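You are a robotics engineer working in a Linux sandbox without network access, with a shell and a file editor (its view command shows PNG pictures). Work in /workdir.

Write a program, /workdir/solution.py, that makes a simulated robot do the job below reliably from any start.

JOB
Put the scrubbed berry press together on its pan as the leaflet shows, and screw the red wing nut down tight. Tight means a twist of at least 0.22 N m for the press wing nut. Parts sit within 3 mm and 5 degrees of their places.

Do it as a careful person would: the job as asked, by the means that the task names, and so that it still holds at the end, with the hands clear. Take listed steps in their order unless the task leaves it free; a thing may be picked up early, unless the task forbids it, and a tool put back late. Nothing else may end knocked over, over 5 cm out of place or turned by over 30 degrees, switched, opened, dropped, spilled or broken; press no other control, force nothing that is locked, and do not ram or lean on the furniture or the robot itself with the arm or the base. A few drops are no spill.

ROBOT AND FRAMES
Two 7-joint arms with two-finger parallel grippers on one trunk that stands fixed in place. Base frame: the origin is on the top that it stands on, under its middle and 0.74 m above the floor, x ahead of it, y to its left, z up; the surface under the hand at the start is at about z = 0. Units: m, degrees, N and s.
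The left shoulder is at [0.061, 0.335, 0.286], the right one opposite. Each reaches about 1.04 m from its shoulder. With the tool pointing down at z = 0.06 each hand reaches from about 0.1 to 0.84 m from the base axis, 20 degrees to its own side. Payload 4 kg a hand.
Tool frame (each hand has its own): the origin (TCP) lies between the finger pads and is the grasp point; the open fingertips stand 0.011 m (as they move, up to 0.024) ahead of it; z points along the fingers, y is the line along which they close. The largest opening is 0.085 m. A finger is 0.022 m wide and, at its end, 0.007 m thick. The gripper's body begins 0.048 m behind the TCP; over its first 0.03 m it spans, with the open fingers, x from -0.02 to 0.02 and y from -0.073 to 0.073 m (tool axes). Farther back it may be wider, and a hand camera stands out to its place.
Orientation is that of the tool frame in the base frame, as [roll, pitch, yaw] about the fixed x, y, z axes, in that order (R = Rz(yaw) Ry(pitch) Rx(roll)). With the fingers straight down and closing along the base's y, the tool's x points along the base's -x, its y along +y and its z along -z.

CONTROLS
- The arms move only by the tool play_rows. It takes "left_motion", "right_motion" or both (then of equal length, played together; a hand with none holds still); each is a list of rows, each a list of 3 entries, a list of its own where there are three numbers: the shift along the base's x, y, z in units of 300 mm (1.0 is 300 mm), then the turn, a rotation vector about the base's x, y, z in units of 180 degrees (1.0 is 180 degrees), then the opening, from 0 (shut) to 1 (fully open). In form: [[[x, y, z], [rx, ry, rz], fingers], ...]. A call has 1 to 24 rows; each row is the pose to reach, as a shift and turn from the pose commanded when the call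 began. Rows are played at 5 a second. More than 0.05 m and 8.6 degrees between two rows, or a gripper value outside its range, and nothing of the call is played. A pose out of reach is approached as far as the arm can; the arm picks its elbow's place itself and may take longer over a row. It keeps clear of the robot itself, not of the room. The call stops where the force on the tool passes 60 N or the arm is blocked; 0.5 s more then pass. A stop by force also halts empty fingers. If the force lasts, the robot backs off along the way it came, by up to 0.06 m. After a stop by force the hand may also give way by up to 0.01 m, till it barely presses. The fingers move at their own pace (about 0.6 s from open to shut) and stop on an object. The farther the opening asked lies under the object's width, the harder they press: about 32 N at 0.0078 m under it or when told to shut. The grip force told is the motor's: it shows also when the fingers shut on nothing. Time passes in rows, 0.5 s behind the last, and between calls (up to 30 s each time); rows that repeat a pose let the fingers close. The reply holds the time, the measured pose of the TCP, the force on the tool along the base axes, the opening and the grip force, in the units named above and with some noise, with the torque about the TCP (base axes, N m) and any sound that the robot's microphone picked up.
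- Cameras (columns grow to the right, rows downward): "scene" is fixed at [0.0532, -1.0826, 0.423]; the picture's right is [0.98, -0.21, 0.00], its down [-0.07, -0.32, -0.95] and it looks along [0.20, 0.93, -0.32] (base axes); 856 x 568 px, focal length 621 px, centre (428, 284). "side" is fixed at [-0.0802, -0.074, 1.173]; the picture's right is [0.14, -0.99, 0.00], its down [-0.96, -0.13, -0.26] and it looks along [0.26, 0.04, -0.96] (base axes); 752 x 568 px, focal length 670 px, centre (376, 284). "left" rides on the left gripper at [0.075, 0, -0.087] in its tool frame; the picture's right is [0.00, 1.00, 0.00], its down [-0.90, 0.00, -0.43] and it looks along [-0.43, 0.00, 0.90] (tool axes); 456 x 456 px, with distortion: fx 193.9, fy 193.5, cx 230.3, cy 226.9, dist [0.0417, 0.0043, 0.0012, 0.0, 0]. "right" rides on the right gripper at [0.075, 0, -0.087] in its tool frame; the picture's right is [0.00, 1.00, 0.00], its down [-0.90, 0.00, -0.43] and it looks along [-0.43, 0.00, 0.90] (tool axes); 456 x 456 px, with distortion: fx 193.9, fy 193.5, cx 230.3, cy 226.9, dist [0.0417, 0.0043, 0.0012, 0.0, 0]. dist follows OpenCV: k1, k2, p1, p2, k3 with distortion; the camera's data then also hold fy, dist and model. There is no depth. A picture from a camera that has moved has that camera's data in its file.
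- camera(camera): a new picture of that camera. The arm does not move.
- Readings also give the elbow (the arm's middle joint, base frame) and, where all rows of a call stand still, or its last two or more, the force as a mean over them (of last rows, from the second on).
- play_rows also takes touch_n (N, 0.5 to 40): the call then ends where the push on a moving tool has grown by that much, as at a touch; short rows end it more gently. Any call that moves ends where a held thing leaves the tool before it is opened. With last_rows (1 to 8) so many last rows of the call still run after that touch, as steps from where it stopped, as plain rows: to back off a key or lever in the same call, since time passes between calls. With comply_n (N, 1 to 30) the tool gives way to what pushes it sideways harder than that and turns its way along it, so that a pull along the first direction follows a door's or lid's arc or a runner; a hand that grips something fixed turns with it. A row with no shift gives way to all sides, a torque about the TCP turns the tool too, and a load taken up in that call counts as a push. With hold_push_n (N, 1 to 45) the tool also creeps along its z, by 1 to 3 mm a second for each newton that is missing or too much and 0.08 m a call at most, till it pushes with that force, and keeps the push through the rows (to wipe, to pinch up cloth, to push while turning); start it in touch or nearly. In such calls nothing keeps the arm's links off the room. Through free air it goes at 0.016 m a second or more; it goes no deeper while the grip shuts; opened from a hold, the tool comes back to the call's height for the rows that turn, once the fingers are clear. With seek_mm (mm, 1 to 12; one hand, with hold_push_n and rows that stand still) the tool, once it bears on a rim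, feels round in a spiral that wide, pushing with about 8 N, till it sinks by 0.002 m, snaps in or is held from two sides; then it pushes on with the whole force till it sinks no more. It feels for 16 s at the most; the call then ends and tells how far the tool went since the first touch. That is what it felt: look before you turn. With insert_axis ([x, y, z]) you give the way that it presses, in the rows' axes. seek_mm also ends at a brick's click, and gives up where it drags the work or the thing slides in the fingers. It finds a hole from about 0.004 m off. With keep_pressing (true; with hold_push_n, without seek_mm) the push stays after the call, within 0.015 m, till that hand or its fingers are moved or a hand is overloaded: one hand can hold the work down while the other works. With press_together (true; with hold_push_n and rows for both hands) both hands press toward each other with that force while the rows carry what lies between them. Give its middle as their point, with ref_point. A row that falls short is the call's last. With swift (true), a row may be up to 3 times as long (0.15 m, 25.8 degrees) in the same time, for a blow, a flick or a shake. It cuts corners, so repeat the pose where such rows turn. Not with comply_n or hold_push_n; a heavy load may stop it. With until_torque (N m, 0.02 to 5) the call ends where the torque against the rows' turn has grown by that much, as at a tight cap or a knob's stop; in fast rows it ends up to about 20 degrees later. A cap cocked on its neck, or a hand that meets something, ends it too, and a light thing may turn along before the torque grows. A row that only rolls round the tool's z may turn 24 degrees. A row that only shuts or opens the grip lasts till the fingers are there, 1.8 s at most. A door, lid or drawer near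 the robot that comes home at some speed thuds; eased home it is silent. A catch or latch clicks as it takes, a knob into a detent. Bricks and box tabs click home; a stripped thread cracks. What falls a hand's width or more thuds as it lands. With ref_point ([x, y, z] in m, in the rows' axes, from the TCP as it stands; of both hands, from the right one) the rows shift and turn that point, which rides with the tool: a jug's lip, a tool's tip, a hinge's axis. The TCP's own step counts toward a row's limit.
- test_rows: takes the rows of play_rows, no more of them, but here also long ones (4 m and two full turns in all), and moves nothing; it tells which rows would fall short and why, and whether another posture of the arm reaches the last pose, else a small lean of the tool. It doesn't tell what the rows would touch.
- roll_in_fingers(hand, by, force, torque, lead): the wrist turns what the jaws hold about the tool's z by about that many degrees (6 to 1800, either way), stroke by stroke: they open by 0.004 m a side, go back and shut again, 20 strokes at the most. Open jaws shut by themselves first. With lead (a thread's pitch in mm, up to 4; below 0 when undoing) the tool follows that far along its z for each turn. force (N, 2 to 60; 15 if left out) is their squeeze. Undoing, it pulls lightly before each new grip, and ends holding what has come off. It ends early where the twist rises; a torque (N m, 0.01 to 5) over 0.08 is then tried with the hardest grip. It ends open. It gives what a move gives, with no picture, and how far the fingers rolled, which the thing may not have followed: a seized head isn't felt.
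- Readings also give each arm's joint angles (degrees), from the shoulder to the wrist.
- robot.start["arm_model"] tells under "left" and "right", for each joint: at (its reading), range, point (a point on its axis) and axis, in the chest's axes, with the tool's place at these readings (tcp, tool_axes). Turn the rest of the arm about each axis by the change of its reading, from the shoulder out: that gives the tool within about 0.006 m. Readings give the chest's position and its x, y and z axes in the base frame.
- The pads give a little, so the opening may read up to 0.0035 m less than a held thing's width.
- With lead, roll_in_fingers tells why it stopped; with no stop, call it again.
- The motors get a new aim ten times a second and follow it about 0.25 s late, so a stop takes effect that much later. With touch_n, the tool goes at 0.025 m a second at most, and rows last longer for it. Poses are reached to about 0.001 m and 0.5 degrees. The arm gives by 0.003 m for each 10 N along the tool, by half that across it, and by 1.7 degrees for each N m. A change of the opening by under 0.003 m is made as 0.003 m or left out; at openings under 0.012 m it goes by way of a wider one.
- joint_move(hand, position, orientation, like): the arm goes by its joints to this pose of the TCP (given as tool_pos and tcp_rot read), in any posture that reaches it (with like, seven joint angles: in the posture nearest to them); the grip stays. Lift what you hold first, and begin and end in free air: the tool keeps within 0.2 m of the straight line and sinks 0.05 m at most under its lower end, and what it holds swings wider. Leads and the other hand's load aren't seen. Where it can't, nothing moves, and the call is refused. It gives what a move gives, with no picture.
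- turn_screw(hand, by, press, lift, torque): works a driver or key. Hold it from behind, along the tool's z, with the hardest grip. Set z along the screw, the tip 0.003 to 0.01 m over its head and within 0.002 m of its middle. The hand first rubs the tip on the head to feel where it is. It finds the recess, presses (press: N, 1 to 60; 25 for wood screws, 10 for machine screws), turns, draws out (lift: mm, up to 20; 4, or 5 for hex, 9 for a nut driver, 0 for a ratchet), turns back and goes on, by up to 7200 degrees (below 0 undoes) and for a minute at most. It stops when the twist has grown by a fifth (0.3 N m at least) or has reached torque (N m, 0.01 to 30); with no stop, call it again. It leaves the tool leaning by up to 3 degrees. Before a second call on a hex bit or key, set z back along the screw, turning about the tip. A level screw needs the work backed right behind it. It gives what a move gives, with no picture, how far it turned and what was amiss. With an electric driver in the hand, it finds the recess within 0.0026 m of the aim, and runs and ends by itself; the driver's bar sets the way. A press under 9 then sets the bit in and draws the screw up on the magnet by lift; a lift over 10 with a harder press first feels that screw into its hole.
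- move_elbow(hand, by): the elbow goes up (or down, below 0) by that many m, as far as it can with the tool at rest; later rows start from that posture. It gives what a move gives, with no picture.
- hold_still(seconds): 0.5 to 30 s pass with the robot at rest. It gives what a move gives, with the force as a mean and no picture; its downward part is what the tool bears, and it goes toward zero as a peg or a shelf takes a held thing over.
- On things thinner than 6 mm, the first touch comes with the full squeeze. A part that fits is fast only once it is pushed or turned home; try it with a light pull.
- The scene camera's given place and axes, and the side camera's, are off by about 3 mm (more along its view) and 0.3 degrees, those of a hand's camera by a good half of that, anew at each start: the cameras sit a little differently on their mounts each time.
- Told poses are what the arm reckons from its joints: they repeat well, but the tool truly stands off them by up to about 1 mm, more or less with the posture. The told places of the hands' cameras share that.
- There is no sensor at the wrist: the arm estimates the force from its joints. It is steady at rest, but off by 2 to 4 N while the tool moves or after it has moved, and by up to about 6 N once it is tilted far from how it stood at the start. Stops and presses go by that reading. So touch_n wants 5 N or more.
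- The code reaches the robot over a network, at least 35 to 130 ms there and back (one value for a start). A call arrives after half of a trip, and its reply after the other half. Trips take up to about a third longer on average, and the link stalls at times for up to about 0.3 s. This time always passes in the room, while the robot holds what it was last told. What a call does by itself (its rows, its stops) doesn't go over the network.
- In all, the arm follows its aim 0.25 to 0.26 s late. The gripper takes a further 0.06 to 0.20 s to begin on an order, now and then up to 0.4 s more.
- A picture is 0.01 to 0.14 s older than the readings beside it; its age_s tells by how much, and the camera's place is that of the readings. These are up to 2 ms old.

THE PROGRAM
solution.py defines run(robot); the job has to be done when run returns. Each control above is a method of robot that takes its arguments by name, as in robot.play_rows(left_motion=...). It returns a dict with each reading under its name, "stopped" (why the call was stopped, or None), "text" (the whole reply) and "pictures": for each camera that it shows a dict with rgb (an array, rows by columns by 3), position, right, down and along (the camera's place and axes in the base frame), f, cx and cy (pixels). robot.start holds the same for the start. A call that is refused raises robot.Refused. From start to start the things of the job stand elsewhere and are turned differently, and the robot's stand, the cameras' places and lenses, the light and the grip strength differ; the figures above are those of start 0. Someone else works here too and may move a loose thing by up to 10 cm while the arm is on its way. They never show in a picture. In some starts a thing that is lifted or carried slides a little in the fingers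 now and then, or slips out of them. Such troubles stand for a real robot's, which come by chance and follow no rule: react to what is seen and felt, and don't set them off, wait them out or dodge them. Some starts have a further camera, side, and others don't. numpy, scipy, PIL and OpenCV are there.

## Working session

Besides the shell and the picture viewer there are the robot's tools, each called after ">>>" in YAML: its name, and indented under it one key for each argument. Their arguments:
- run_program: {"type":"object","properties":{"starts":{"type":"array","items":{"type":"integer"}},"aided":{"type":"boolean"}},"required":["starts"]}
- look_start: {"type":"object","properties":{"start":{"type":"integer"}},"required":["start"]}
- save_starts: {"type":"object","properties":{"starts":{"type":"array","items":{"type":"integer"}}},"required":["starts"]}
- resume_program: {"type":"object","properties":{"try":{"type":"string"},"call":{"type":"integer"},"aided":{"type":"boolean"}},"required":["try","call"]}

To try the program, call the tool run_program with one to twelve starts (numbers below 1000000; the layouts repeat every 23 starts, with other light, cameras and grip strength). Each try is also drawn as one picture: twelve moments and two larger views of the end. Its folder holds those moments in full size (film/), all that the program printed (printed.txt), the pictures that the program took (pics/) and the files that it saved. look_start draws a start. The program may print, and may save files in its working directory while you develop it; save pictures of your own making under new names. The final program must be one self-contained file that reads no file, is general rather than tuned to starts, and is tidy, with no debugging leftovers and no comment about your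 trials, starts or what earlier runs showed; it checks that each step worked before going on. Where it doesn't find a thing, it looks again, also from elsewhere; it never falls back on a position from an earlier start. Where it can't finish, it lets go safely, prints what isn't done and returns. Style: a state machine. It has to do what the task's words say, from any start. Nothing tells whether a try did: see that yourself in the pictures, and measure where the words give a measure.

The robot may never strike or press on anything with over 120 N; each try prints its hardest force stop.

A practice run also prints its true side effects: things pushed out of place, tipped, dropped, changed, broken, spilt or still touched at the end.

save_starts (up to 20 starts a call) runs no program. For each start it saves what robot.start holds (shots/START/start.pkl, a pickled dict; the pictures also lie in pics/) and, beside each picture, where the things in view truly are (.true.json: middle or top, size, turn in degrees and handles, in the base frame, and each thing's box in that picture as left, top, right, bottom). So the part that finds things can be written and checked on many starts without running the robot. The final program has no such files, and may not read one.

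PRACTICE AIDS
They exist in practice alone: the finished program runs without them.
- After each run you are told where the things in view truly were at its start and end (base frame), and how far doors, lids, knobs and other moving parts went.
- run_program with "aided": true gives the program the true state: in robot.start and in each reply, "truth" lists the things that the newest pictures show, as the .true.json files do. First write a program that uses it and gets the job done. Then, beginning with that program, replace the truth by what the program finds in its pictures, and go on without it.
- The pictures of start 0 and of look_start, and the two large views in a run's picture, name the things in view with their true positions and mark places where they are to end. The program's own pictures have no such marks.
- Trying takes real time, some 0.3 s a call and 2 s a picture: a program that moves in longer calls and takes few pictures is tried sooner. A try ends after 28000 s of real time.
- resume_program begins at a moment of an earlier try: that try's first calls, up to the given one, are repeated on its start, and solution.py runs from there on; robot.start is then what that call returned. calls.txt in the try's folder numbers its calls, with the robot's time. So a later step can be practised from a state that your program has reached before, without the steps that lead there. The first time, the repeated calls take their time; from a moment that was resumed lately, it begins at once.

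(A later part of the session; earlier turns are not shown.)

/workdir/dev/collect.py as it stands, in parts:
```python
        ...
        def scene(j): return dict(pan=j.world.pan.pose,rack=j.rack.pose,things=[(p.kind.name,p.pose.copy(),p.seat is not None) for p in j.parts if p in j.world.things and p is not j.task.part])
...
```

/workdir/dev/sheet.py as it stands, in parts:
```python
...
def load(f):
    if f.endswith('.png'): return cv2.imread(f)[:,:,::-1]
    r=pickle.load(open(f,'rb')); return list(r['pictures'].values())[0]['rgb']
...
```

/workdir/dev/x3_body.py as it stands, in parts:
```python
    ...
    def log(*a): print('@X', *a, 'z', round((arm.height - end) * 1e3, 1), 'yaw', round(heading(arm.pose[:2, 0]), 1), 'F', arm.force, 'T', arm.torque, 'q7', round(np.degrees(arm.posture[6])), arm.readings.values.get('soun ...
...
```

```bash
cd /workdir; cat src/e_parts.py src/f_find.py; cat dev/x3_body.py; cat dev/hook.py
```

```text
# ---------------------------------------------------------------- the press and its parts

FLOOR = 0.055
RING_TOP = 0.0686
SPINDLE_TOP = 0.19
OUTLET = 0.090
POCKET = 0.056
POCKET_ANGLES = range(0, 360, 45)

# The pan's frame lies on the table under the spindle, its x axis toward the outlet.
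SPINDLE = Tube(0, 0.007, FLOOR, SPINDLE_TOP)
PAN = Shape(
    Tube(0, 0.115, 0.046, FLOOR), Tube(0.108, 0.115, FLOOR, 0.0703), Octagon(0.0463, 0.0663, FLOOR, RING_TOP), SPINDLE,
    Tube(0, 0.014, 0.015, FLOOR, at=(OUTLET, 0)),
    *[Block(size, turn("z", angle) @ shift(*middle)) for angle in (60, 180, 300)
      for size, middle in (((0.05, 0.026, 0.01), (0.116, 0, 0.005)), ((0.03, 0.016, 0.044), (0.102, 0, 0.022)))],
    edges=[circle([0, 0, 0.0703], 0.1078)] + [
        segment(*apply(turn("z", angle), [(flat, -half, RING_TOP), (flat, half, RING_TOP)]))
        for flat, half in ((0.0462, 0.017), (0.0502, 0.016), (0.0615, 0.016), (0.0663, 0.025))
        for angle in POCKET_ANGLES])

# The leaflet's frame lies under the middle of its lower edge, its x axis toward the back.
SHEET = Block((0.002, 0.42, 0.297), shift(z=0.003) @ turn("y", 30) @ shift(z=0.1485))
LEAFLET = Shape(SHEET, Block((0.19, 0.42, 0.002), shift(0.1, 0, 0.001)), Block((0.08, 0.3, 0.15), shift(0.15, 0, 0.075)),
                edges=SHEET.rims)

TRUNK = Shape(Tube(0, 0.052, 0, 0.047), Tube(0, 0.042, 0, 0.085), Block((0.19, 0.054, 0.024), shift(-0.016, 0.006, 0.091)),
              Rod((0, 0, 0.1), (-0.155, 0, 0.72), 0.018), Ball((-0.11, 0, 0.83), 0.15))

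RACK_BLOCK = Block((0.128, 0.184, 0.022), shift(z=0.011))
RACK = Shape(RACK_BLOCK)
SLOTS = [shift(x, y, 0.006) for x in (-0.033, 0.033) for y in (-0.069, -0.023, 0.023, 0.069)]


def stave_block(pose=np.eye(4)):
    return Block((0.036, 0.01, 0.095), pose @ shift(z=0.0475))


def rack_shape(filled):
    """The rack with a stave in each slot that is filled, and the mouths of the other slots."""
    return Shape(RACK_BLOCK, *[stave_block(slot) if full else Block((0.038, 0.012, 0), slot @ shift(z=0.016))
                               for slot, full in zip(SLOTS, filled)])


@dataclass(eq=False)
class Grip:
    """The tool's pose in a part's frame, and the part's width between the pads."""
    pose: np.ndarray
    width: float


def grips(width, lowest, depth, tilts, at=(0.0, 0.0), azimuths=(0,)):
    """Grips on an upright part, tilted about the closing line.

    The pads reach down to lowest, and their point depth behind the fingertips lies over the point at.
    """
    heights = lowest + depth * np.cos(np.radians(tilts)) + 0.011 * np.abs(np.sin(np.radians(tilts)))
    return [Grip(shift(*at, height) @ aimed(azimuth, tilt) @ shift(z=depth - fingertip(width)), width)
            for tilt, height in zip(tilts, heights) for azimuth in azimuths]


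@dataclass(eq=False)
class Kind:
    """A kind of thing, with its grips, the best first.

    Its hue is as View.hues gives it. A turn by period about its z axis leaves it the same (0: any turn).
    A body of the kind counts as seen from the support sure on.
    """
    name: str
    shape: Shape
    hue: tuple
    period: int = 0
    sure: float = 0.5
    grips: list = ()

    @property
    def turns(self):
        return np.array([turn("z", angle) for angle in range(0, 360, self.period or 15)])


METAL = (0.0, 0.0)
STRAINER = Kind(
    "strainer", Shape(Tube(0, 0.0095, 0, 0.012), Tube(0, 0.0145, 0.012, 0.014), Tube(0, 0.0125, 0.014, 0.033)),
    METAL, 0, 0.35, grips(0.025, 0.0165, 0.01, (0, -20, 20, 40, 55, -40)))
DRAIN_PLATE = Kind(
    "drain plate", Shape(Tube(0.00775, 0.045, 0, 0.0035), Tube(0.00775, 0.0115, 0.0035, 0.02)),
    METAL, 0, 0.5, grips(0.023, 0.0045, 0.009, (50, 56, -42, 0, 14)))
PRESS_PLATE = Kind(
    "press plate", Shape(Tube(0.0125, 0.045, 0, 0.016), Tube(0.0125, 0.025, 0.016, 0.03)),
    (0.15, 0.17), 0, 0.55, grips(0.05, 0.017, 0.01, (40, 50, -38, 0, 20)))
SPACER = Kind(
    "spacer", Shape(Tube(0.00775, 0.027, 0, 0.022)),
    (0.26, 0.21), 0, 0.55, grips(0.054, 0.002, 0.01, (40, 25, 50, 0, -35)))
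STAVE = Kind(
    "stave", Shape(stave_block()),
    (0.2, 0.29), 180, 0.3, grips(0.01, 0.077, 0.009, (0,)) + grips(0.01, 0.072, 0.01, (-20, 20, -35, 35, 50)))
HOOP = Kind(
    "hoop", Shape(Octagon(0.054, 0.065, 0.017, 0.0205), Octagon(0.062, 0.065, 0, 0.017),
                  *[Block((0.004, 0.028, 0.024), shift(x, 0, 0.032)) for x in (-0.063, 0.063)]),
    METAL, 180, 0.45, grips(0.004, 0.0235, 0.01, (0, 20, -20, 35, -35), (0.063, 0), (90, -90)))
COLLAR = Kind(
    "collar", Shape(Tube(0.00775, 0.022, 0, 0.01)),
    (0.24, 0.9), 0, 0.5, grips(0.044, 0.001, 0.005, (0,)) + grips(0.044, 0.001, 0.012, (35, 50, -35)))
NUT = Kind(
    "wing nut", Shape(Tube(0.0075, 0.0155, 0, 0.03),
                      *[Rod((side * 0.016, 0, 0.021), (side * 0.045, 0, 0.021), 0.0055) for side in (-1, 1)],
                      *[Ball((side * 0.05, 0, 0.021), 0.0095) for side in (-1, 1)]),
    (0.8, 0.08), 180, 0.45, grips(0.031, 0.008, 0.01, (0, 20, -20, 40)))
FULL_RACK = Kind(
    "stave rack", Shape(RACK_BLOCK, *map(stave_block, SLOTS),
                        edges=[edge for edge in RACK_BLOCK.rims if edge[:, 2].min() > 0.02]), (0.19, 0.24), 180)


@dataclass(eq=False)
class Seat:
    """Where a part is put, in the pan's frame, and the height at which its underside first meets its guide."""
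    kind: Kind
    pose: np.ndarray
    entry: float
    any_turn: bool = False


STAVE_TOP = FLOOR + 0.095
# In the leaflet's order.
SEATS = [Seat(STRAINER, shift(OUTLET, 0, FLOOR - 0.012), FLOOR),
         Seat(DRAIN_PLATE, shift(z=FLOOR), SPINDLE_TOP),
         Seat(PRESS_PLATE, shift(z=FLOOR + 0.004), SPINDLE_TOP),
         *[Seat(SPACER, shift(z=FLOOR + 0.034 + 0.022 * below), SPINDLE_TOP) for below in range(3)],
         *[Seat(STAVE, turn("z", angle) @ shift(POCKET, 0, FLOOR) @ turn("z", 90), RING_TOP) for angle in POCKET_ANGLES],
         Seat(HOOP, shift(z=STAVE_TOP - 0.017) @ turn("z", 90), STAVE_TOP),
         Seat(COLLAR, shift(z=FLOOR + 0.1), SPINDLE_TOP),
         Seat(NUT, shift(z=FLOOR + 0.11), SPINDLE_TOP, any_turn=True)]


# ---------------------------------------------------------------- finding things

def grid(centre, half, spacing, z=0.0):
    """Points of a level square or oblong about centre."""
    steps = [np.arange(-count, count + 1) * spacing for count in np.round(np.broadcast_to(half, 2) / spacing)]
    return np.stack(np.meshgrid(centre[0] + steps[0], centre[1] + steps[1], [z], indexing="ij"), axis=-1)[:, :, 0]


def best_placement(shape, poses, half, spacing, views, others=(), axes=np.eye(3)):
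    """The body that fits the pictures best, of those at the poses or up to half off them along the first two axes."""
    offsets = grid((0, 0), half, spacing).reshape(-1, 1, 3) @ axes.T
    line_maps = [blurred(view.lines, max(1.0, 0.5 * spacing * view.focal[0] / length(view.eye - poses[0][:3, 3])))
                 for view in views]
    best_score, best = -np.inf, None
    for pose in poses:
        total, count = np.zeros(len(offsets)), np.full(len(offsets), 30.0)
        for view, lines in zip(views, line_maps):
            edges = Body(shape, pose).visible_edges(view, others, masked=False)
            edges = edges[::len(edges) // 100 + 1]
            points = apply(pose, edges[:, :3])
            x, y = view.outline(points, edges[:, 3:] @ pose[:3, :3].T)[1].T
            pixels = view.project(points + offsets)
            found, clear = lookup(lines, pixels), lookup(view.clear, pixels)
            total += ((found[..., 0] * (x * x - y * y) + found[..., 1] * 2 * x * y) * clear).sum(axis=1)
            count += clear.sum(axis=1)
        scores = total / count
        if scores.max() > best_score:
            best_score, best = scores.max(), Body(shape, shift(*offsets[scores.argmax(), 0]) @ pose)
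    return best


def relocated(body, views, others, turning=3.0, within=0.003):
    """The body where the views show it, if that is within a short way of its pose. It may turn about the upright."""
    body = best_placement(body.shape, [body.pose], within, 0.001, views, others)
    return refined(body, views, (0.002, 0.002, 0, 0, 0, turning), others, reaches=(3, 2))


def nearest_views(point, views, count=6):
    return sorted((view for view in views if view.sees(point)), key=lambda view: length(view.eye - point))[:count]


def learn_cast(view):
    """Takes the colour of the bare table, which fills most of the view, as neutral."""
    points = grid((0.28, view.eye[1]), (0.26, 0.4), 0.01).reshape(-1, 3)
    view.lens.cast = view.lens.cast + np.median(view.hues(points[view.sees(points)]), axis=0)


def find_pan(views):
    """The pan with its outlet on any of the ring's flats, or None."""
    points = grid((0.35, 0.0), (0.4, 0.7), 0.005, 0.06)
    votes = sum(view.sees(points) * np.where(view.hues(points)[..., 0] < -0.12, 1.0, -1.0) for view in views)
    disc = length(grid((0, 0), 0.14, 0.005))
    kernel = np.select([disc < 0.11, (disc > 0.125) & (disc < 0.14)], [1.0, -1.0])
    match = cv2.filter2D(np.sign(votes), -1, kernel, borderType=cv2.BORDER_CONSTANT)
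    x, y, _ = points[np.unravel_index(match.argmax(), match.shape)]
    pan = best_placement(PAN, [shift(x, y) @ turn("z", angle) for angle in range(160, 205, 5)], 0.033, 0.003, views)
    pan = refined(pan, views, (0.005, 0.005, 0, 0, 0, 4))
    score, count = support(pan, views)
    return pan if score > 0.3 and count > 150 else None


def sighted_pan(pan, view, others=()):
    """The pan where this one view shows it, which shares the errors of the hand that took the view."""
    pan = best_placement(PAN, [pan.pose], 0.007, 0.001, [view], others)
    return refined(pan, [view], (0.002, 0.002, 0.002, 0, 0, 0.5), others, reaches=(2.5, 2, 2))


def calibrate(lens, pan, views):
    """Learns where the camera truly sits from views of the pan from several sides; gives the pan."""
    slopes = np.vstack([np.hstack([np.eye(3, 2), -view.tool[:3, :3]]) for view in views])
    offsets = np.concatenate([sighted_pan(pan, view).middle - pan.middle for view in views])
    found = np.linalg.solve(slopes.T @ slopes + np.diag([0, 0, 0.02, 0.02, 0.02]), slopes.T @ offsets)
    pan, lens.mount = Body(PAN, shift(*found[:2]) @ pan.pose), shift(*found[2:]) @ lens.mount
    for reaches in ((3, 2, 2), (1.5, 1.5)):
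        def moved(values, start=pan.pose):
            return nudged(start, [values[0], values[1], 0, 0, 0, values[2]])

        def place(values, view):
            return view.camera @ inverse(nudged(np.eye(4), values[3:])) @ inverse(view.camera) @ moved(values)

        found = fit_edges([(view, pan.visible_edges(view)) for view in views], place,
                          (0.002, 0.002, 3, 0.002, 0.002, 0.002, 0.05, 0.05, 0.1), reaches)
        pan, lens.mount = Body(PAN, moved(found)), lens.mount @ nudged(np.eye(4), found[3:])
    return pan


def turn_to_outlet(pan, views):
    """The turn that makes the pan's x axis point to the hole in its floor, or None. Stains have less contrast."""
    patch = grid((OUTLET, 0), 0.008, 0.002, FLOOR).reshape(-1, 3)
    turns = [turn("z", angle) for angle in POCKET_ANGLES]
    greys = np.array([[lookup(view.image, view.project(apply(pan.pose @ turned, patch))).mean(axis=1) for view in views]
                      for turned in turns])
    contrasts = np.median(greys.std(axis=2) / (greys.mean(axis=2) + 1), axis=1)
    return turns[contrasts.argmax()] if contrasts.max() > 1.5 * np.sort(contrasts)[-2] else None


def find_leaflet(views, pan):
    """The leaflet on its stand behind the pan, or None."""
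    centre = pan.pose[:3, 3] + [0.22, 0, 0]
    views = nearest_views(centre, views, 8)
    poses = [shift(*centre) @ turn("z", angle) for angle in range(-15, 16, 3)]
    leaflet = best_placement(LEAFLET, poses, (0.12, 0.36), 0.01, views)
    leaflet = refined(leaflet, views, (0.01, 0.01, 0, 0, 0, 3), reaches=(6, 4, 3))
    return leaflet if support(leaflet, views)[0] > 0.5 else None


def likeness(kind, views, cells, others):
    """In what share of the views each cell looks like the kind. Metal is as grey as the bench, but not blank."""
    votes, count = np.zeros(cells.shape[:2]), np.full(cells.shape[:2], 0.3)
    for view in views:
        pixels = view.project(cells)
        free = view.uncovered(apply(body.pose, hull) for body in others for hull in body.shape.hulls)
        weight = lookup(view.clear * free, pixels) * np.clip(unit(view.eye - cells)[..., 2] * 2 - 0.8, 0, 1)
        alike = length(view.hues(cells) - kind.hue) < 0.06 + 0.2 * length(np.array(kind.hue))
        if kind.hue == METAL:
            alike = alike * lookup(view.glints if kind is STRAINER else view.busy, pixels)
        votes += weight * alike
        count += weight
    return votes / count


def candidates(kind, views, centre, half, others, count):
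    """Up to count bodies of the kind that stand on the bench about centre; the likeliest first."""
    shape, spacing = kind.shape, 0.004
    cells = grid(centre, half, spacing, 0.034 if kind is STRAINER else min(shape.middle[2], 0.02))
    radius = length(shape.points[:, :2]).max()
    inside = length(grid((0, 0), 1.5 * radius + 0.008, spacing)) < radius
    kernel = inside / inside.sum() - 0.5 * ~inside / (~inside).sum()
    match = cv2.filter2D(likeness(kind, views, cells, others), -1, kernel, borderType=cv2.BORDER_CONSTANT)
    found = []
    while len(found) < count + 2 and match.max() > 0.03:
        peak, cell = match.max(), cells[np.unravel_index(match.argmax(), match.shape)]
        match[length(cells - cell) < 1.3 * radius + 0.01] = 0
        near = nearest_views(cell, views)
        poses = [shift(*cell[:2]) @ turn("z", angle) for angle in range(0, kind.period or 1, 9)]
        body = best_placement(shape, poses, 0.012 + radius / 5, 0.003, near, others)
        body = refined(body, near, (0.004, 0.004, 0, 0, 0, 5 * bool(kind.period)), others)
        found.append((support(body, near, others)[0] + 0.3 * peak, body))
    return [body for score, body in sorted(found, key=lambda pair: -pair[0]) if score > kind.sure + 0.15][:count]


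def slid(body, view):
    """The held body as the view shows it: it may have slid down between the pads."""
    edges = body.visible_edges(view)
    points = apply(body.pose, edges[:, :3])
    pixels, normals = view.outline(points, edges[:, 3:] @ body.pose[:3, :3].T)
    telling = np.minimum(((view.project(points - 0.001 * UP) - pixels) * normals).sum(axis=1) ** 2, 0.25)
    drops = np.arange(-0.001, 0.016, 0.0005)
    pixels = view.project(points - drops[:, None, None] * UP)
    weights = telling * lookup(view.clear, pixels)
    scores = (view.agreement(pixels, normals) * weights).sum(axis=1) / (weights.sum(axis=1) + 0.3)
    best = (scores - 0.12 * np.minimum(np.abs(drops) / 0.003, 1)).argmax()
    return Body(body.shape, shift(z=-drops[best]) @ body.pose)
def _oldpark(self, arm):
    y = arm.side * max(0.3, arm.side * self.world.pan.pose[1, 3] + 0.43)
    goals = np.array([shift(0.25, y, 0.42) @ aimed(azimuth) for azimuth in range(0, 360, 30)])
    self.travel(arm, self.world.best_posture(arm, goals, OPEN_HAND))
    self.world.resting[arm], self.active = arm.body(), None
def run(robot):
    Job.park = _oldpark
    j = resumed(robot)
    for p in j.parts:
        if p.kind is STAVE: p.seat = SEATS[6 + j.parts.index(p)]
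        if p.kind is HOOP: p.seat = SEATS[14]
    st = j.choose
    while st != j.start_thread: st = st()
    t = j.task; arm = t.arm; way = t.way
    axis = way.end @ inverse(t.hold); end = way.end[2, 3]
    def log(*a): print('@X', *a, 'z', round((arm.height - end) * 1e3, 1), 'yaw', round(heading(arm.pose[:2, 0]), 1), 'F', arm.force, 'T', arm.torque, 'q7', round(np.degrees(arm.posture[6])), arm.readings.values.get('sound', ''))
    def pose(angle, z):
        P = axis @ turn('z', -angle) @ t.hold; P[2, 3] = z; return P
    def roll(a, b, sweep=7, **o):
        z = arm.height; arm.aim = arm.pose
        return arm.move(*[pose(x, z) for x in np.linspace(a, b, int(abs(b - a) / sweep) + 2)[1:]], sweep=sweep + 1, **o)
    for u in (0.1, 0.2, 0.3):
        log('air', u, roll(0, 30, until_torque=u)); roll(30, 0); log('back')
    arm.sink_to(end, 0.0015); log('touch'); arm.look()
    a = 0
    for k in range(5):
        why = roll(a, a + 60, hold_push_n=4); a += 60; log(a, why)
    total = a
    for stroke in range(12):
        z = max(arm.height, end + 0.002)
        arm.set_opening(t.grip.width + 0.012); arm.rise_to(z + 0.03); roll(a, a - 180); a -= 180; arm.look()
        arm.aim = arm.pose; arm.feel(pose(a, z + 0.02), pose(a, z)); arm.set_opening(0); log('regrip')
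        for k in range(2):
            why = roll(a, a + 90, hold_push_n=4, until_torque=0.4)
            if why: break
            a += 90; total += 90; log(total)
        if why: break
    a += wrapped(heading(pose(a, 0)[:2, 0]) - heading(arm.pose[:2, 0])); log('STOP', a, why)
    for k in range(12):
        arm.go(pose(a + 2 * k, arm.aim[2, 3]), pause=3); log('step', 2 * k)
        if abs(arm.torque[2]) > 1.0: break
    arm.readings.call('hold_still', seconds=2); log('held')
    arm.set_opening(t.grip.width + 0.012); arm.rise_to(0.26); arm.set_opening(0.085); arm.look(); arm.rise_to(0.31)
    j.park(arm)
    arm = j.arms[1]
    for az in (-70, -20):
        g = np.array([shift(x, y, z) @ aimed(az, -85) for x in (0.25, 0.35) for y in (-0.1, -0.2, 0) for z in (0.55, 0.65)])
        q = j.world.best_posture(arm, g, OPEN_HAND)
        if q is not None: j.travel(arm, q); arm.look()


# ---- dev hook
import pickle as _pickle, time as _time, traceback as _tb
np.set_printoptions(precision=4, suppress=True, linewidth=220)
_L = {'r': {}, 'n': 0, 'sup': None}
def _wrap(owner, name, after=None, before=None):
    f = owner[name] if isinstance(owner, dict) else getattr(owner, name, None)
    if f is None: return
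    def g(*a, **k):
        b = before(*a, **k) if before else None
        out = f(*a, **k)
        if after: after(b, out, *a, **k)
        return out
    g.__name__ = name
    if isinstance(owner, dict): owner[name] = g
    else: setattr(owner, name, g)
def _mm(v): return np.round(np.array(v) * 1e3, 1).tolist()
def _truth(body):
    T = _L['r'].get('truth')
    if not T: return None
    t = min(T, key=lambda t: length(np.array(t['centre']) - body.middle))
    return t if length(np.array(t['centre']) - body.middle) < 0.03 else None
def _err(body, R=np.eye(3)):
    t = _truth(body)
    return ('err', _mm((body.middle - t['centre']) @ R), 'tilt', t['tilt']) if t else ()
def _sight(b, out, job, part, *a, **k):
    print('@%d sight' % _L['n'], part.kind.name, out, np.round(_L['sup'], 2).tolist(), _mm((part.pose - b)[:2, 3]), *_err(part, part.pose[:3, :3] if part.kind is STAVE else np.eye(3)))
def _inhand(b, out, body, view, *a, **k):
    print('@%d inhand' % _L['n'], _mm((body.pose - out.pose)[2, 3]), *_err(out, np.column_stack([unit(view.tool[:3, 0] * [1, 1, 0]), view.tool[:3, 1], UP])))
def _measure(b, out, job):
    print('      pan', _mm((out.pose - job.pans[job.task.arm].pose)[:3, 3]))
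def _choose(b, out, job):
    t = job.task
    if t and out and out.__name__ == 'approach':
        print('@%d CHOOSE' % _L['n'], t.part.kind.name, SEATS.index(t.seat) if t.seat in SEATS else 'ASIDE', t.arm.hand, 'grip', t.part.kind.grips.index(t.grip), 'slant', int(t.way.bend < 1), 'cost', round(t.way.cost, 1), _mm(t.part.pose[:2, 3]), 'cpu', round(_time.process_time()))
def _release(job):
    print('@%d release' % _L['n'], job.task.part.kind.name, 'off', _mm(job.task.arm.pose[:3, 3] - job.task.way.end[:3, 3]))
def _cands(b, out, kind, *a, **k):
    print('@%d found' % _L['n'], kind.name, [np.round(c.pose[:2, 3], 3).tolist() for c in out])
def _rise(arm, h, *a, **k):
    if h < 0.3: print('@%d PROBE' % _L['n'], round(arm.height, 4))
if 'Job' in globals():
    _wrap(globals(), 'support', lambda b, out, *a, **k: _L.update(sup=out))
    _wrap(globals(), 'slid', _inhand); _wrap(globals(), 'candidates', _cands)
    _wrap(Job, 'sight', _sight, lambda job, part, *a, **k: part.pose.copy()); _wrap(Job, 'measure', _measure); _wrap(Job, 'choose', _choose)
    _wrap(Job, 'release', None, _release); _wrap(Arm, 'rise_to', None, _rise)
class _Logged:
    def __init__(s, robot):
        s.robot, s.start, s.Refused, s.n = robot, robot.start, robot.Refused, 0
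        s.f = open('log.pkl', 'wb'); _pickle.dump(('start', {}, robot.start), s.f); s.t0 = _time.time()
    def __getattr__(s, name):
        def call(**kw):
            s.n += 1; t = _time.time()
            try:
                r = getattr(s.robot, name)(**kw)
            except s.robot.Refused as e:
                _pickle.dump((name, kw, str(e)), s.f); print('   #%d' % s.n, name, 'REFUSED', e); raise
            _pickle.dump((name, kw, r), s.f); s.f.flush(); _L['r'] = r; _L['n'] = s.n
            h = kw.get('hand') or kw.get('camera') or ('left' if 'left_motion' in kw else 'right')
            o = {k: v for k, v in kw.items() if not k.endswith('motion') and k not in ('hand', 'position', 'orientation')}
            if 'like' in o: o['like'] = np.round(o['like']).astype(int).tolist()
            if h + '_tool_pos' in r:
                known = set(s.start) | {'truth'}
                extra = {k: v for k, v in r.items() if k not in known and 'mean' not in k and 'joints allow' not in k}
                print('   #%d %.1fs(%d)' % (s.n, r['time_s'], _time.time() - s.t0), name[:5], h[0], len(kw.get(h + '_motion', '')), o or '', r[h + '_tool_pos'], r[h + '_tcp_rot'], 'F', r[h + '_wrist_force'], 'T', r[h + '_ft_torque'],
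                      'w', r[h + '_gripper_width'], r[h + '_grip_force'], 'q', np.round(r[h + '_joint angles']).astype(int).tolist(), r['stopped'] or '', extra or '', list(r['pictures']) or '')
            else:
                print('   #%d' % s.n, name, o, '' if name == 'camera' else r['text'][:300])
            return r
        return call
_run = run
def run(robot):
    try:
        _run(_Logged(robot))
    except Exception:
        print(_tb.format_exc())
    print('cpu', _time.process_time())
    print('\n' * 3000)
```

```bash
cd /workdir; grep -v -E '^$' runs/014_start5/printed.txt | grep -E '@X' | cut -c1-220 | tail -50; ls runs/014_start5/pics | tail -12; ls runs/014_start5
```

```text
@X 120 None z 9.7 yaw 87.8 F [4.2 2.1 0.9] T [ 0.05 -0.18  0.21] q7 40 
@X 180 None z 9.4 yaw 27.6 F [ 4.4  2.2 -0.6] T [-0.34 -0.25  0.09] q7 -14 
@X 240 None z 9.1 yaw -32.2 F [2.5 1.6 2.3] T [-0.34 -0.51  0.19] q7 -67 
@X 300 None z 8.8 yaw -92.6 F [7.2 1.  2.1] T [-0.2   0.01  0.24] q7 -120 
@X regrip z 8.6 yaw 87.7 F [-0.7 -1.5  1.3] T [0.19 0.01 0.2 ] q7 38 
@X 390 z 8.2 yaw -2.5 F [ 0.3 -0.3  5. ] T [-0.25  0.06  0.03] q7 -43 
@X 480 z 7.7 yaw -92.5 F [1.4 1.8 2.3] T [-0.04 -0.23  0.08] q7 -122 
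@X regrip z 7.6 yaw 87.5 F [ 2.3  0.4 -0.7] T [-0.17  0.08  0.04] q7 36 
@X 570 z 7.2 yaw -2.0 F [ 0.8 -2.1  5.9] T [ 0.11 -0.01  0.12] q7 -44 
@X 660 z 6.9 yaw -92.5 F [1.1 0.4 4.6] T [-0.07 -0.11  0.12] q7 -124 
@X regrip z 6.5 yaw 87.7 F [0.8 0.6 0.1] T [-0.13 -0.21  0.15] q7 35 
@X 750 z 5.9 yaw -2.4 F [ 2.3 -0.7  2.6] T [-0.13  0.05  0.12] q7 -46 
@X 840 z 5.3 yaw -92.0 F [2.3 2.7 3.5] T [-0.34 -0.05  0.19] q7 -124 
@X regrip z 4.7 yaw 87.4 F [ 2.  -0.6 -0.8] T [-0.05 -0.05  0.18] q7 33 
@X 930 z 4.3 yaw -2.2 F [-0.8 -1.1  5.2] T [-0.13 -0.21 -0.02] q7 -47 
@X 1020 z 3.5 yaw -92.5 F [-0.1  0.6  4.4] T [-0.05 -0.06  0.09] q7 -127 
@X regrip z 3.4 yaw 87.6 F [2.  1.8 0.3] T [-0.19 -0.11  0.03] q7 32 
@X 1110 z 2.9 yaw -2.4 F [ 1.3 -1.1  3.9] T [-0.11 -0.07  0.13] q7 -49 
@X 1200 z 2.2 yaw -92.5 F [4.2 1.7 3.7] T [-0.24  0.12  0.05] q7 -128 
@X regrip z 2.5 yaw 87.3 F [ 2.2 -0.4  2.4] T [ 0.05 -0.05  0.1 ] q7 31 
@X 1290 z 2.0 yaw -2.3 F [ 1.9 -2.3  5.9] T [-0.02  0.04  0.09] q7 -50 
@X 1380 z 1.3 yaw -92.3 F [4.1 0.7 3.6] T [-0.16 -0.06  0.08] q7 -129 
@X regrip z 2.5 yaw 87.2 F [1.1 2.5 0.6] T [-0.38 -0.18  0.01] q7 30 
@X 1470 z 2.0 yaw -2.4 F [ 0.5 -0.7  4.6] T [-0.22 -0.18  0.1 ] q7 -50 
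@X 1560 z 1.6 yaw -92.3 F [2.8 1.  3.9] T [-0.13 -0.07  0.14] q7 -130 
@X regrip z 2.4 yaw 87.8 F [ 1.1 -0.2  0.8] T [ 0.06 -0.14  0.11] q7 30 
@X 1650 z 1.9 yaw -2.5 F [1.9 1.  5.5] T [-0.5   0.09  0.08] q7 -51 
@X 1740 z 1.5 yaw -92.3 F [4.1 1.9 3.3] T [-0.06  0.14  0.25] q7 -130 
@X regrip z 1.7 yaw 87.5 F [ 1.  -0.2  0. ] T [-0.02 -0.35  0.02] q7 29 
@X 1830 z 1.0 yaw -2.1 F [ 0.1 -0.7  2.8] T [ 0.15 -0.58  0.02] q7 -51 
@X 1920 z 0.6 yaw -92.4 F [3.  1.1 4.7] T [-0.28  0.3   0.08] q7 -131 
@X regrip z 1.4 yaw 87.4 F [0.2 0.3 1.1] T [-0.2  -0.15  0.14] q7 29 
@X 2010 z 0.9 yaw -2.2 F [0.6 2.1 5.5] T [-0.33 -0.06  0.05] q7 -52 
@X 2100 z 0.5 yaw -92.5 F [0.9 1.6 3.7] T [0.08 0.01 0.1 ] q7 -131 
@X regrip z 2.4 yaw 87.6 F [ 1.   0.1 -1.3] T [-0.01 -0.42  0.  ] q7 29 
@X 2190 z 1.6 yaw -2.3 F [-1.  -1.3  5.9] T [-0.36  0.05 -0.07] q7 -52 
@X STOP 222.8280510527135 stopped in row 4 (right hand): the torque grew by the amount asked; the commanded pose is now the measured one z 1.6 yaw -15.2 F [-0.7 -0.3  0.3] T [ 0.26 -0.08  0.08] q7 -64 
@X step 0 z 1.6 yaw -14.8 F [-3.4  0.4  1. ] T [ 0.29 -0.05  0.09] q7 -63 
@X step 2 z 1.6 yaw -16.0 F [-1.8  1.3  0.3] T [-0.31  0.17  0.57] q7 -64 
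@X step 4 z 1.5 yaw -17.9 F [-2.4  1.8 -1. ] T [ 0.19 -0.18  0.6 ] q7 -66 
@X step 6 z 1.4 yaw -20.1 F [-2.1  1.3  0.6] T [ 0.13 -0.04  0.6 ] q7 -68 
@X step 8 z 1.4 yaw -22.4 F [-0.4  2.6 -1. ] T [-0.14 -0.01  0.42] q7 -70 
@X step 10 z 1.4 yaw -24.2 F [-0.2  4.4 -0.4] T [-0.5   0.17  0.4 ] q7 -72 
@X step 12 z 1.5 yaw -26.5 F [1.1 1.  0.5] T [-0.45  0.19  0.38] q7 -74 
@X step 14 z 1.5 yaw -28.6 F [1.1 3.  0.3] T [-0.47 -0.2   0.37] q7 -76 
@X step 16 z 1.6 yaw -30.6 F [-2.3  1.3  2.5] T [-0.32 -0.1   0.16] q7 -77 
@X step 18 z 1.6 yaw -32.8 F [-0.6  2.6  0. ] T [ 0.06 -0.21  0.22] q7 -79 
@X step 20 z 1.6 yaw -34.9 F [-0.6  0.   1.6] T [-0.35 -0.03  0.17] q7 -81 
@X step 22 z 1.6 yaw -37.0 F [0.2 1.1 0.5] T [-0.04 -0.07  0.12] q7 -83 
@X held z 1.6 yaw -37.4 F [-0.5  1.8  2.1] T [-0.51  0.27 -0.15] q7 -83 
414_right.json
414_right.png
424_right.json
424_right.png
433_right.json
433_right.png
455_right.json
455_right.png
460_right.json
460_right.png
462_right.json
462_right.png
calls.txt
film
film.png
log.pkl
pics
printed.txt
solution.py
```

```bash
cd /workdir; grep -v -E '^$' runs/014_start5/printed.txt | tail -48 | cut -c1-330 | head -34; cat dev/sheet.py; python3 - <<'E'
import pickle
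f=open('runs/014_start5/log.pkl','rb'); L=[]
try:
    while True: L.append(pickle.load(f))
except EOFError: pass
print(len(L))
for i,(n,k,r) in enumerate(L[-40:],len(L)-40):
    if isinstance(r,dict):
        ks=[x for x in r if x not in L[0][2] and x!='truth']
        print(i,n,ks)
E
```

```text
   #192 728.3s(356) play_ r 5  [0.3139, 0.0753, 0.2295] [179.5, -0.3, 87.7] F [-0.1, 0.9, -1.5] T [-0.27, 0.07, 0.06] w 0.0433 0.1 q [56, 26, -3, 87, 2, 66, 28]   
   #193 camera {'camera': 'right'} 
   #194 730.2s(358) play_ r 6 {'touch_n': 7.0} [0.3143, 0.0736, 0.1993] [-180.0, -0.3, 87.6] F [-0.6, -1.3, -0.9] T [0.11, 0.0, 0.18] w 0.0433 0.1 q [55, 28, -3, 90, 2, 62, 29]   
   #195 731.8s(360) play_ r 3  [0.3146, 0.0735, 0.2004] [-180.0, -0.3, 87.6] F [1.0, 0.1, -1.3] T [-0.01, -0.42, 0.0] w 0.0303 41.7 q [55, 28, -3, 90, 2, 62, 29]   
@X regrip z 2.4 yaw 87.6 F [ 1.   0.1 -1.3] T [-0.01 -0.42  0.  ] q7 29 
   #196 734.9s(365) play_ r 13 {'hold_push_n': 4, 'until_torque': 0.4} [0.3136, 0.0748, 0.1996] [-179.9, -0.1, -2.3] F [-1.0, -1.3, 5.9] T [-0.36, 0.05, -0.07] w 0.0303 41.5 q [69, 28, 17, 90, -9, 62, -52]   
@X 2190 z 1.6 yaw -2.3 F [-1.  -1.3  5.9] T [-0.36  0.05 -0.07] q7 -52 
   #197 736.2s(367) play_ r 13 {'hold_push_n': 4, 'until_torque': 0.4} [0.3126, 0.0752, 0.1996] [-179.9, -0.1, -15.2] F [-0.7, -0.3, 0.3] T [0.26, -0.08, 0.08] w 0.0307 42.0 q [71, 29, 20, 90, -10, 63, -64] stopped in row 4 (right hand): the torque grew by the amount asked; the commanded pose is now the measured one {'stopped in
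@X STOP 222.8280510527135 stopped in row 4 (right hand): the torque grew by the amount asked; the commanded pose is now the measured one z 1.6 yaw -15.2 F [-0.7 -0.3  0.3] T [ 0.26 -0.08  0.08] q7 -64 
   #198 737.5s(371) play_ r 4  [0.3127, 0.0751, 0.1996] [-179.9, 0.0, -14.8] F [-3.4, 0.4, 1.0] T [0.29, -0.05, 0.09] w 0.0303 42.4 q [71, 29, 20, 90, -11, 63, -63]   
@X step 0 z 1.6 yaw -14.8 F [-3.4  0.4  1. ] T [ 0.29 -0.05  0.09] q7 -63 
   #199 738.9s(376) play_ r 4  [0.313, 0.0751, 0.1996] [-179.9, 0.2, -16.0] F [-1.8, 1.3, 0.3] T [-0.31, 0.17, 0.57] w 0.0307 41.6 q [71, 29, 20, 90, -11, 63, -64]   
@X step 2 z 1.6 yaw -16.0 F [-1.8  1.3  0.3] T [-0.31  0.17  0.57] q7 -64 
   #200 740.3s(380) play_ r 4  [0.3134, 0.075, 0.1995] [-179.8, -0.2, -17.9] F [-2.4, 1.8, -1.0] T [0.19, -0.18, 0.6] w 0.0311 41.5 q [71, 29, 20, 90, -11, 63, -66]   
@X step 4 z 1.5 yaw -17.9 F [-2.4  1.8 -1. ] T [ 0.19 -0.18  0.6 ] q7 -66 
   #201 741.6s(385) play_ r 4  [0.3139, 0.0748, 0.1994] [-179.8, -0.2, -20.1] F [-2.1, 1.3, 0.6] T [0.13, -0.04, 0.6] w 0.0311 41.5 q [72, 29, 21, 90, -11, 63, -68]   
@X step 6 z 1.4 yaw -20.1 F [-2.1  1.3  0.6] T [ 0.13 -0.04  0.6 ] q7 -68 
   #202 743.0s(389) play_ r 4  [0.3145, 0.0746, 0.1994] [-179.8, -0.2, -22.4] F [-0.4, 2.6, -1.0] T [-0.14, -0.01, 0.42] w 0.0314 41.2 q [72, 29, 22, 90, -11, 63, -70]   
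@X step 8 z 1.4 yaw -22.4 F [-0.4  2.6 -1. ] T [-0.14 -0.01  0.42] q7 -70 
   #203 744.4s(394) play_ r 4  [0.3148, 0.0745, 0.1994] [-179.8, -0.3, -24.2] F [-0.2, 4.4, -0.4] T [-0.5, 0.17, 0.4] w 0.0314 41.5 q [72, 29, 22, 90, -12, 63, -72]   
@X step 10 z 1.4 yaw -24.2 F [-0.2  4.4 -0.4] T [-0.5   0.17  0.4 ] q7 -72 
   #204 745.7s(398) play_ r 4  [0.315, 0.0742, 0.1995] [-179.8, -0.4, -26.5] F [1.1, 1.0, 0.5] T [-0.45, 0.19, 0.38] w 0.0314 42.1 q [73, 29, 23, 90, -12, 63, -74]   
@X step 12 z 1.5 yaw -26.5 F [1.1 1.  0.5] T [-0.45  0.19  0.38] q7 -74 
   #205 747.1s(402) play_ r 4  [0.3146, 0.0744, 0.1995] [-179.9, -0.2, -28.6] F [1.1, 3.0, 0.3] T [-0.47, -0.2, 0.37] w 0.0318 41.9 q [73, 29, 23, 90, -12, 63, -76]   
@X step 14 z 1.5 yaw -28.6 F [1.1 3.  0.3] T [-0.47 -0.2   0.37] q7 -76 
   #206 748.5s(407) play_ r 4  [0.3143, 0.0749, 0.1996] [180.0, -0.2, -30.6] F [-2.3, 1.3, 2.5] T [-0.32, -0.1, 0.16] w 0.0318 42.3 q [73, 29, 24, 90, -12, 63, -77]   
@X step 16 z 1.6 yaw -30.6 F [-2.3  1.3  2.5] T [-0.32 -0.1   0.16] q7 -77 
   #207 749.8s(412) play_ r 4  [0.3145, 0.0747, 0.1996] [-179.9, -0.2, -32.8] F [-0.6, 2.6, 0.0] T [0.06, -0.21, 0.22] w 0.0318 41.1 q [73, 29, 24, 90, -13, 63, -79]   
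@X step 18 z 1.6 yaw -32.8 F [-0.6  2.6  0. ] T [ 0.06 -0.21  0.22] q7 -79 
   #208 751.2s(416) play_ r 4  [0.3148, 0.0746, 0.1996] [-179.9, -0.2, -34.9] F [-0.6, 0.0, 1.6] T [-0.35, -0.03, 0.17] w 0.0318 42.0 q [74, 29, 24, 90, -13, 63, -81]   
@X step 20 z 1.6 yaw -34.9 F [-0.6  0.   1.6] T [-0.35 -0.03  0.17] q7 -81 
   #209 752.6s(421) play_ r 4  [0.3145, 0.0747, 0.1996] [180.0, -0.2, -37.0] F [0.2, 1.1, 0.5] T [-0.04, -0.07, 0.12] w 0.0314 41.2 q [74, 29, 25, 90, -13, 63, -83]   
@X step 22 z 1.6 yaw -37.0 F [0.2 1.1 0.5] T [-0.04 -0.07  0.12] q7 -83 
   #210 755.1s(429) hold_ r 0 {'seconds': 2} [0.3145, 0.0747, 0.1996] [-179.9, -0.2, -37.4] F [-0.5, 1.8, 2.1] T [-0.51, 0.27, -0.15] w 0.0314 41.6 q [74, 29, 25, 90, -13, 63, -83]   
import sys,pickle,cv2,numpy as np
def load(f):
    if f.endswith('.png'): return cv2.imread(f)[:,:,::-1]
    r=pickle.load(open(f,'rb')); return list(r['pictures'].values())[0]['rgb']
def sheet(ims,out,cols=4,scale=1,gamma=0.7,labels=None):
    L=[]
    for i,im in enumerate(ims):
        im=(255*(im/255.)**gamma).astype(np.uint8)
        im=cv2.resize(im,None,fx=scale,fy=scale,interpolation=cv2.INTER_CUBIC if scale>=1 else cv2.INTER_AREA)
        if L and im.shape!=L[0].shape: im=cv2.resize(im,L[0].shape[1::-1])
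        cv2.putText(im,str(labels[i] if labels else i),(5,20),0,0.6,(255,255,0),2); L.append(im)
    while len(L)%cols: L.append(0*L[0])
    cv2.imwrite(out,np.vstack([np.hstack(L[i:i+cols]) for i in range(0,len(L),cols)])[:,:,::-1])
if __name__=='__main__':
    sheet([load(f) for f in sys.argv[4:]],sys.argv[1],int(sys.argv[2]),float(sys.argv[3]),labels=[f.split('/')[-1][:-4] for f in sys.argv[4:]])
222
182 play_rows ["right joints allow a turn about the tool's z of"]
183 play_rows ["right joints allow a turn about the tool's z of"]
184 camera ['taken']
185 play_rows ["right joints allow a turn about the tool's z of"]
186 play_rows ['left_mean force', 'right_mean force', "right joints allow a turn about the tool's z of"]
187 play_rows ["right joints allow a turn about the tool's z of"]
188 play_rows ["right joints allow a turn about the tool's z of"]
189 play_rows ['left_mean force', 'right_mean force', "right joints allow a turn about the tool's z of"]
190 play_rows ["right joints allow a turn about the tool's z of"]
191 play_rows ["right joints allow a turn about the tool's z of"]
192 play_rows ["right joints allow a turn about the tool's z of"]
193 camera ['taken']
194 play_rows ["right joints allow a turn about the tool's z of"]
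195 play_rows ['left_mean force', 'right_mean force', "right joints allow a turn about the tool's z of"]
196 play_rows ["right joints allow a turn about the tool's z of"]
197 play_rows ["right joints allow a turn about the tool's z of", 'stopped in row 4 (right hand)']
198 play_rows ['left_mean force', 'right_mean force', "right joints allow a turn about the tool's z of"]
199 play_rows ['left_mean force', 'right_mean force', "right joints allow a turn about the tool's z of"]
200 play_rows ['left_mean force', 'right_mean force', "right joints allow a turn about the tool's z of"]
201 play_rows ['left_mean force', 'right_mean force', "right joints allow a turn about the tool's z of"]
202 play_rows ['left_mean force', 'right_mean force', "right joints allow a turn about the tool's z of"]
203 play_rows ['left_mean force', 'right_mean force', "right joints allow a turn about the tool's z of"]
204 play_rows ['left_mean force', 'right_mean force', "right joints allow a turn about the tool's z of"]
205 play_rows ['left_mean force', 'right_mean force', "right joints allow a turn about the tool's z of"]
206 play_rows ['left_mean force', 'right_mean force', "right joints allow a turn about the tool's z of"]
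207 play_rows ['left_mean force', 'right_mean force', "right joints allow a turn about the tool's z of"]
208 play_rows ['left_mean force', 'right_mean force', "right joints allow a turn about the tool's z of"]
209 play_rows ['left_mean force', 'right_mean force', "right joints allow a turn about the tool's z of"]
210 hold_still ['left_mean force', 'right_mean force']
211 play_rows ['left_mean force', 'right_mean force', "right joints allow a turn about the tool's z of"]
212 play_rows ["right joints allow a turn about the tool's z of"]
213 play_rows ['left_mean force', 'right_mean force', "right joints allow a turn about the tool's z of"]
214 camera ['taken']
215 play_rows ["right joints allow a turn about the tool's z of"]
216 joint_move []
217 joint_move []
218 joint_move []
219 camera ['taken']
220 joint_move []
221 camera ['taken']
```

```bash
cd /workdir; P=runs/014_start5/pics; python3 dev/sheet.py v/o.png 2 1.4 $P/433_right.png $P/455_right.png $P/460_right.png $P/462_right.png
```

```text
(no output)
```

View /workdir/v/o.png

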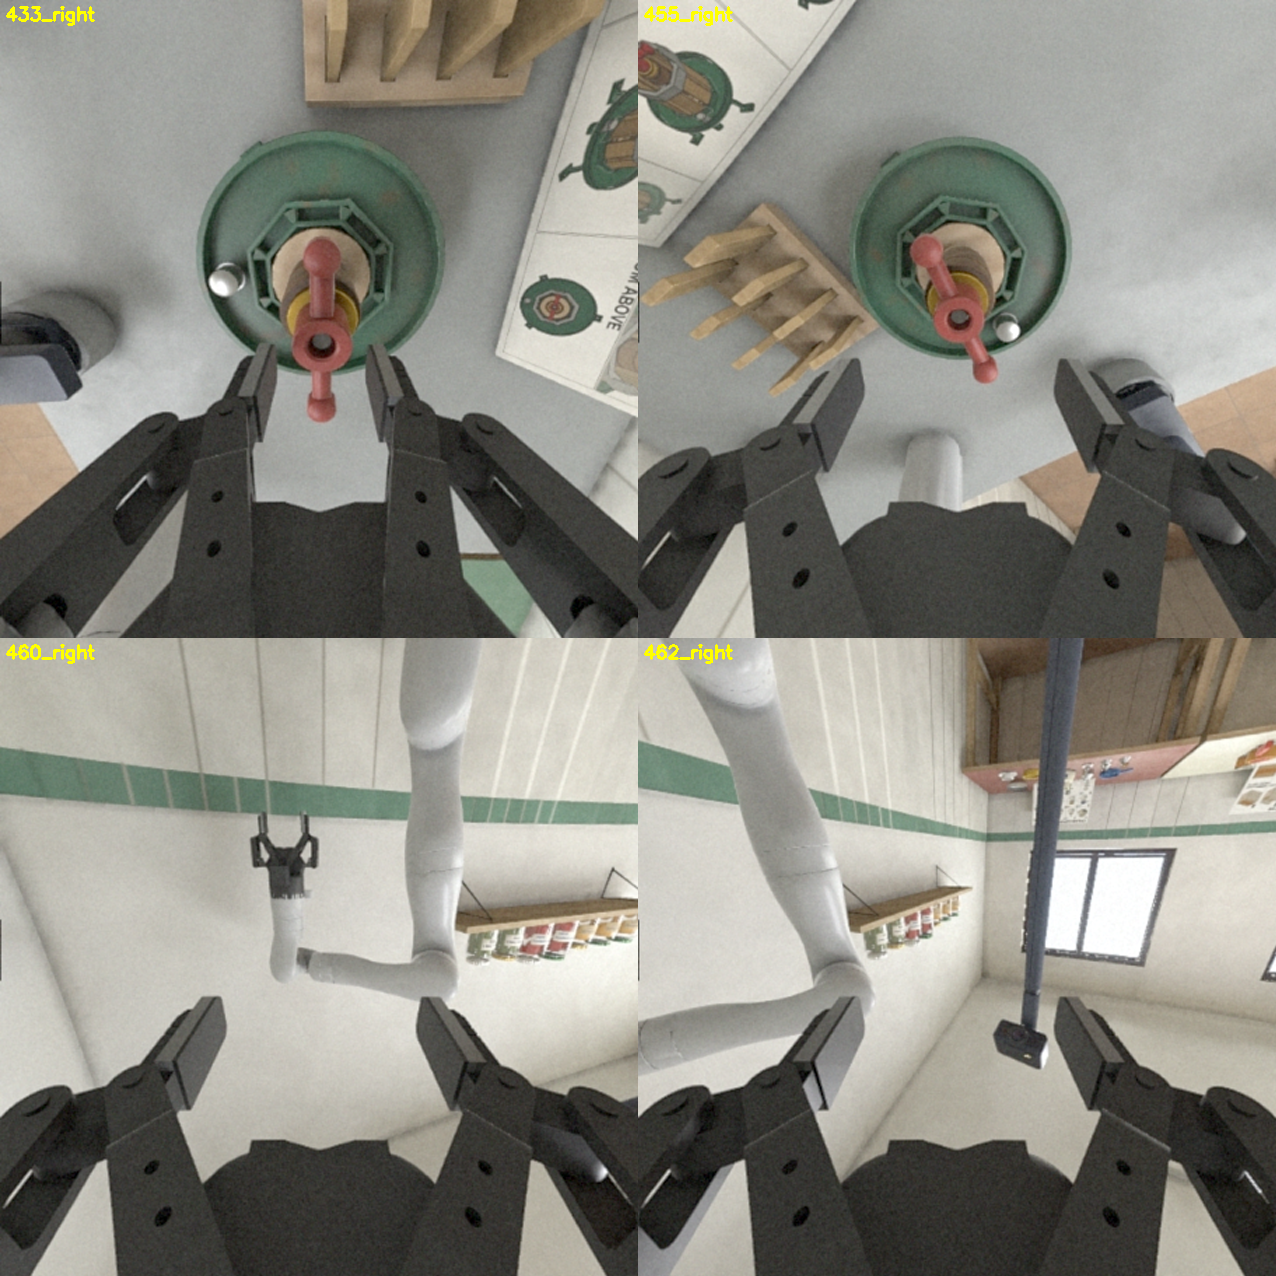

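```bash
cd /workdir; cat > dev/t8.py <<'E'
import json,numpy as np,cv2
def ray(f,u,v):
    j=json.load(open(f)); j=j.get('camera',j)
    K=np.array([[j['f'],0,j['cx']],[0,j['fy'],j['cy']],[0,0,1]])
    p=cv2.undistortPoints(np.array([[[u,v]]],float),K,np.array(j['dist']))[0,0]
    d=p[0]*np.array(j['right'])+p[1]*np.array(j['down'])+np.array(j['along'])
    return np.array(j['position']),d/np.linalg.norm(d)
P='runs/014_start5/pics/'
wall=0.075+0.615
for name,(f,u,v) in dict(br_low=('460',462/1.4,(886-638)/1.4),br_top=('460',492/1.4,(918-638)/1.4),sh=('460',460/1.4,(920-638)/1.4),sh2=('460',460/1.4,(935-638)/1.4),b2=('462',(842-638)/1.4,(884-638)/1.4),b3=('462',(878-638)/1.4,(913-638)/1.4),b4=('462',(851-638)/1.4,(914-638)/1.4),b5=('462',(857-638)/1.4,(929-638)/1.4)).items():
    o,d=ray(P+f+'_right.json',u,v)
    print(name,o.round(2),[ (o+d*(wall-k-o[1])/d[1]).round(2) for k in (0,0.1,0.2)])
E
python3 dev/t8.py; python3 - <<'E'
import json,glob
for i in range(23):
    t=json.load(open(glob.glob(f'/workdir/shots/{i}/pics/*scene.true.json')[0])) if glob.glob(f'/workdir/shots/{i}/pics/*scene.true.json') else None
    if i==0: print(str(t)[:300])
E
ls shots/0 shots/0/pics
```

```text
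br_low [ 0.38 -0.09  0.48] [array([-0.43,  0.69,  0.59]), array([-0.32,  0.59,  0.58]), array([-0.22,  0.49,  0.56])]
br_top [ 0.38 -0.09  0.48] [array([-0.61,  0.69,  0.72]), array([-0.48,  0.59,  0.69]), array([-0.35,  0.49,  0.66])]
sh [ 0.38 -0.09  0.48] [array([-0.45,  0.69,  0.71]), array([-0.34,  0.59,  0.69]), array([-0.23,  0.49,  0.66])]
sh2 [ 0.38 -0.09  0.48] [array([-0.46,  0.69,  0.77]), array([-0.35,  0.59,  0.74]), array([-0.24,  0.49,  0.7 ])]
b2 [ 0.34 -0.03  0.48] [array([-0.44,  0.69,  0.58]), array([-0.33,  0.59,  0.57]), array([-0.22,  0.49,  0.56])]
b3 [ 0.34 -0.03  0.48] [array([-0.62,  0.69,  0.72]), array([-0.48,  0.59,  0.69]), array([-0.35,  0.49,  0.65])]
b4 [ 0.34 -0.03  0.48] [array([-0.46,  0.69,  0.69]), array([-0.35,  0.59,  0.66]), array([-0.24,  0.49,  0.63])]
b5 [ 0.34 -0.03  0.48] [array([-0.48,  0.69,  0.76]), array([-0.37,  0.59,  0.72]), array([-0.25,  0.49,  0.68])]
{'time_s': 0.0, 'things': [{'name': 'outlet strainer', 'centre': [0.116, -0.115, 0.018], 'size': [0.029, 0.029, 0.036], 'yaw': -11.0, 'tilt': 0, 'foot_top_z': [0.0, 0.036], 'box': [346, 319, 353, 342]}, {'name': 'drain plate', 'centre': [0.23, -0.389, 0.01], 'size': [0.09, 0.09, 0.02], 'yaw': -20.0,
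shots/0:
pics
start.pkl

shots/0/pics:
000_left.json
000_left.png
000_left.true.json
000_right.json
000_right.png
000_right.true.json
000_scene.json
000_scene.png
000_scene.true.json
000_side.json
000_side.png
000_side.true.json
```

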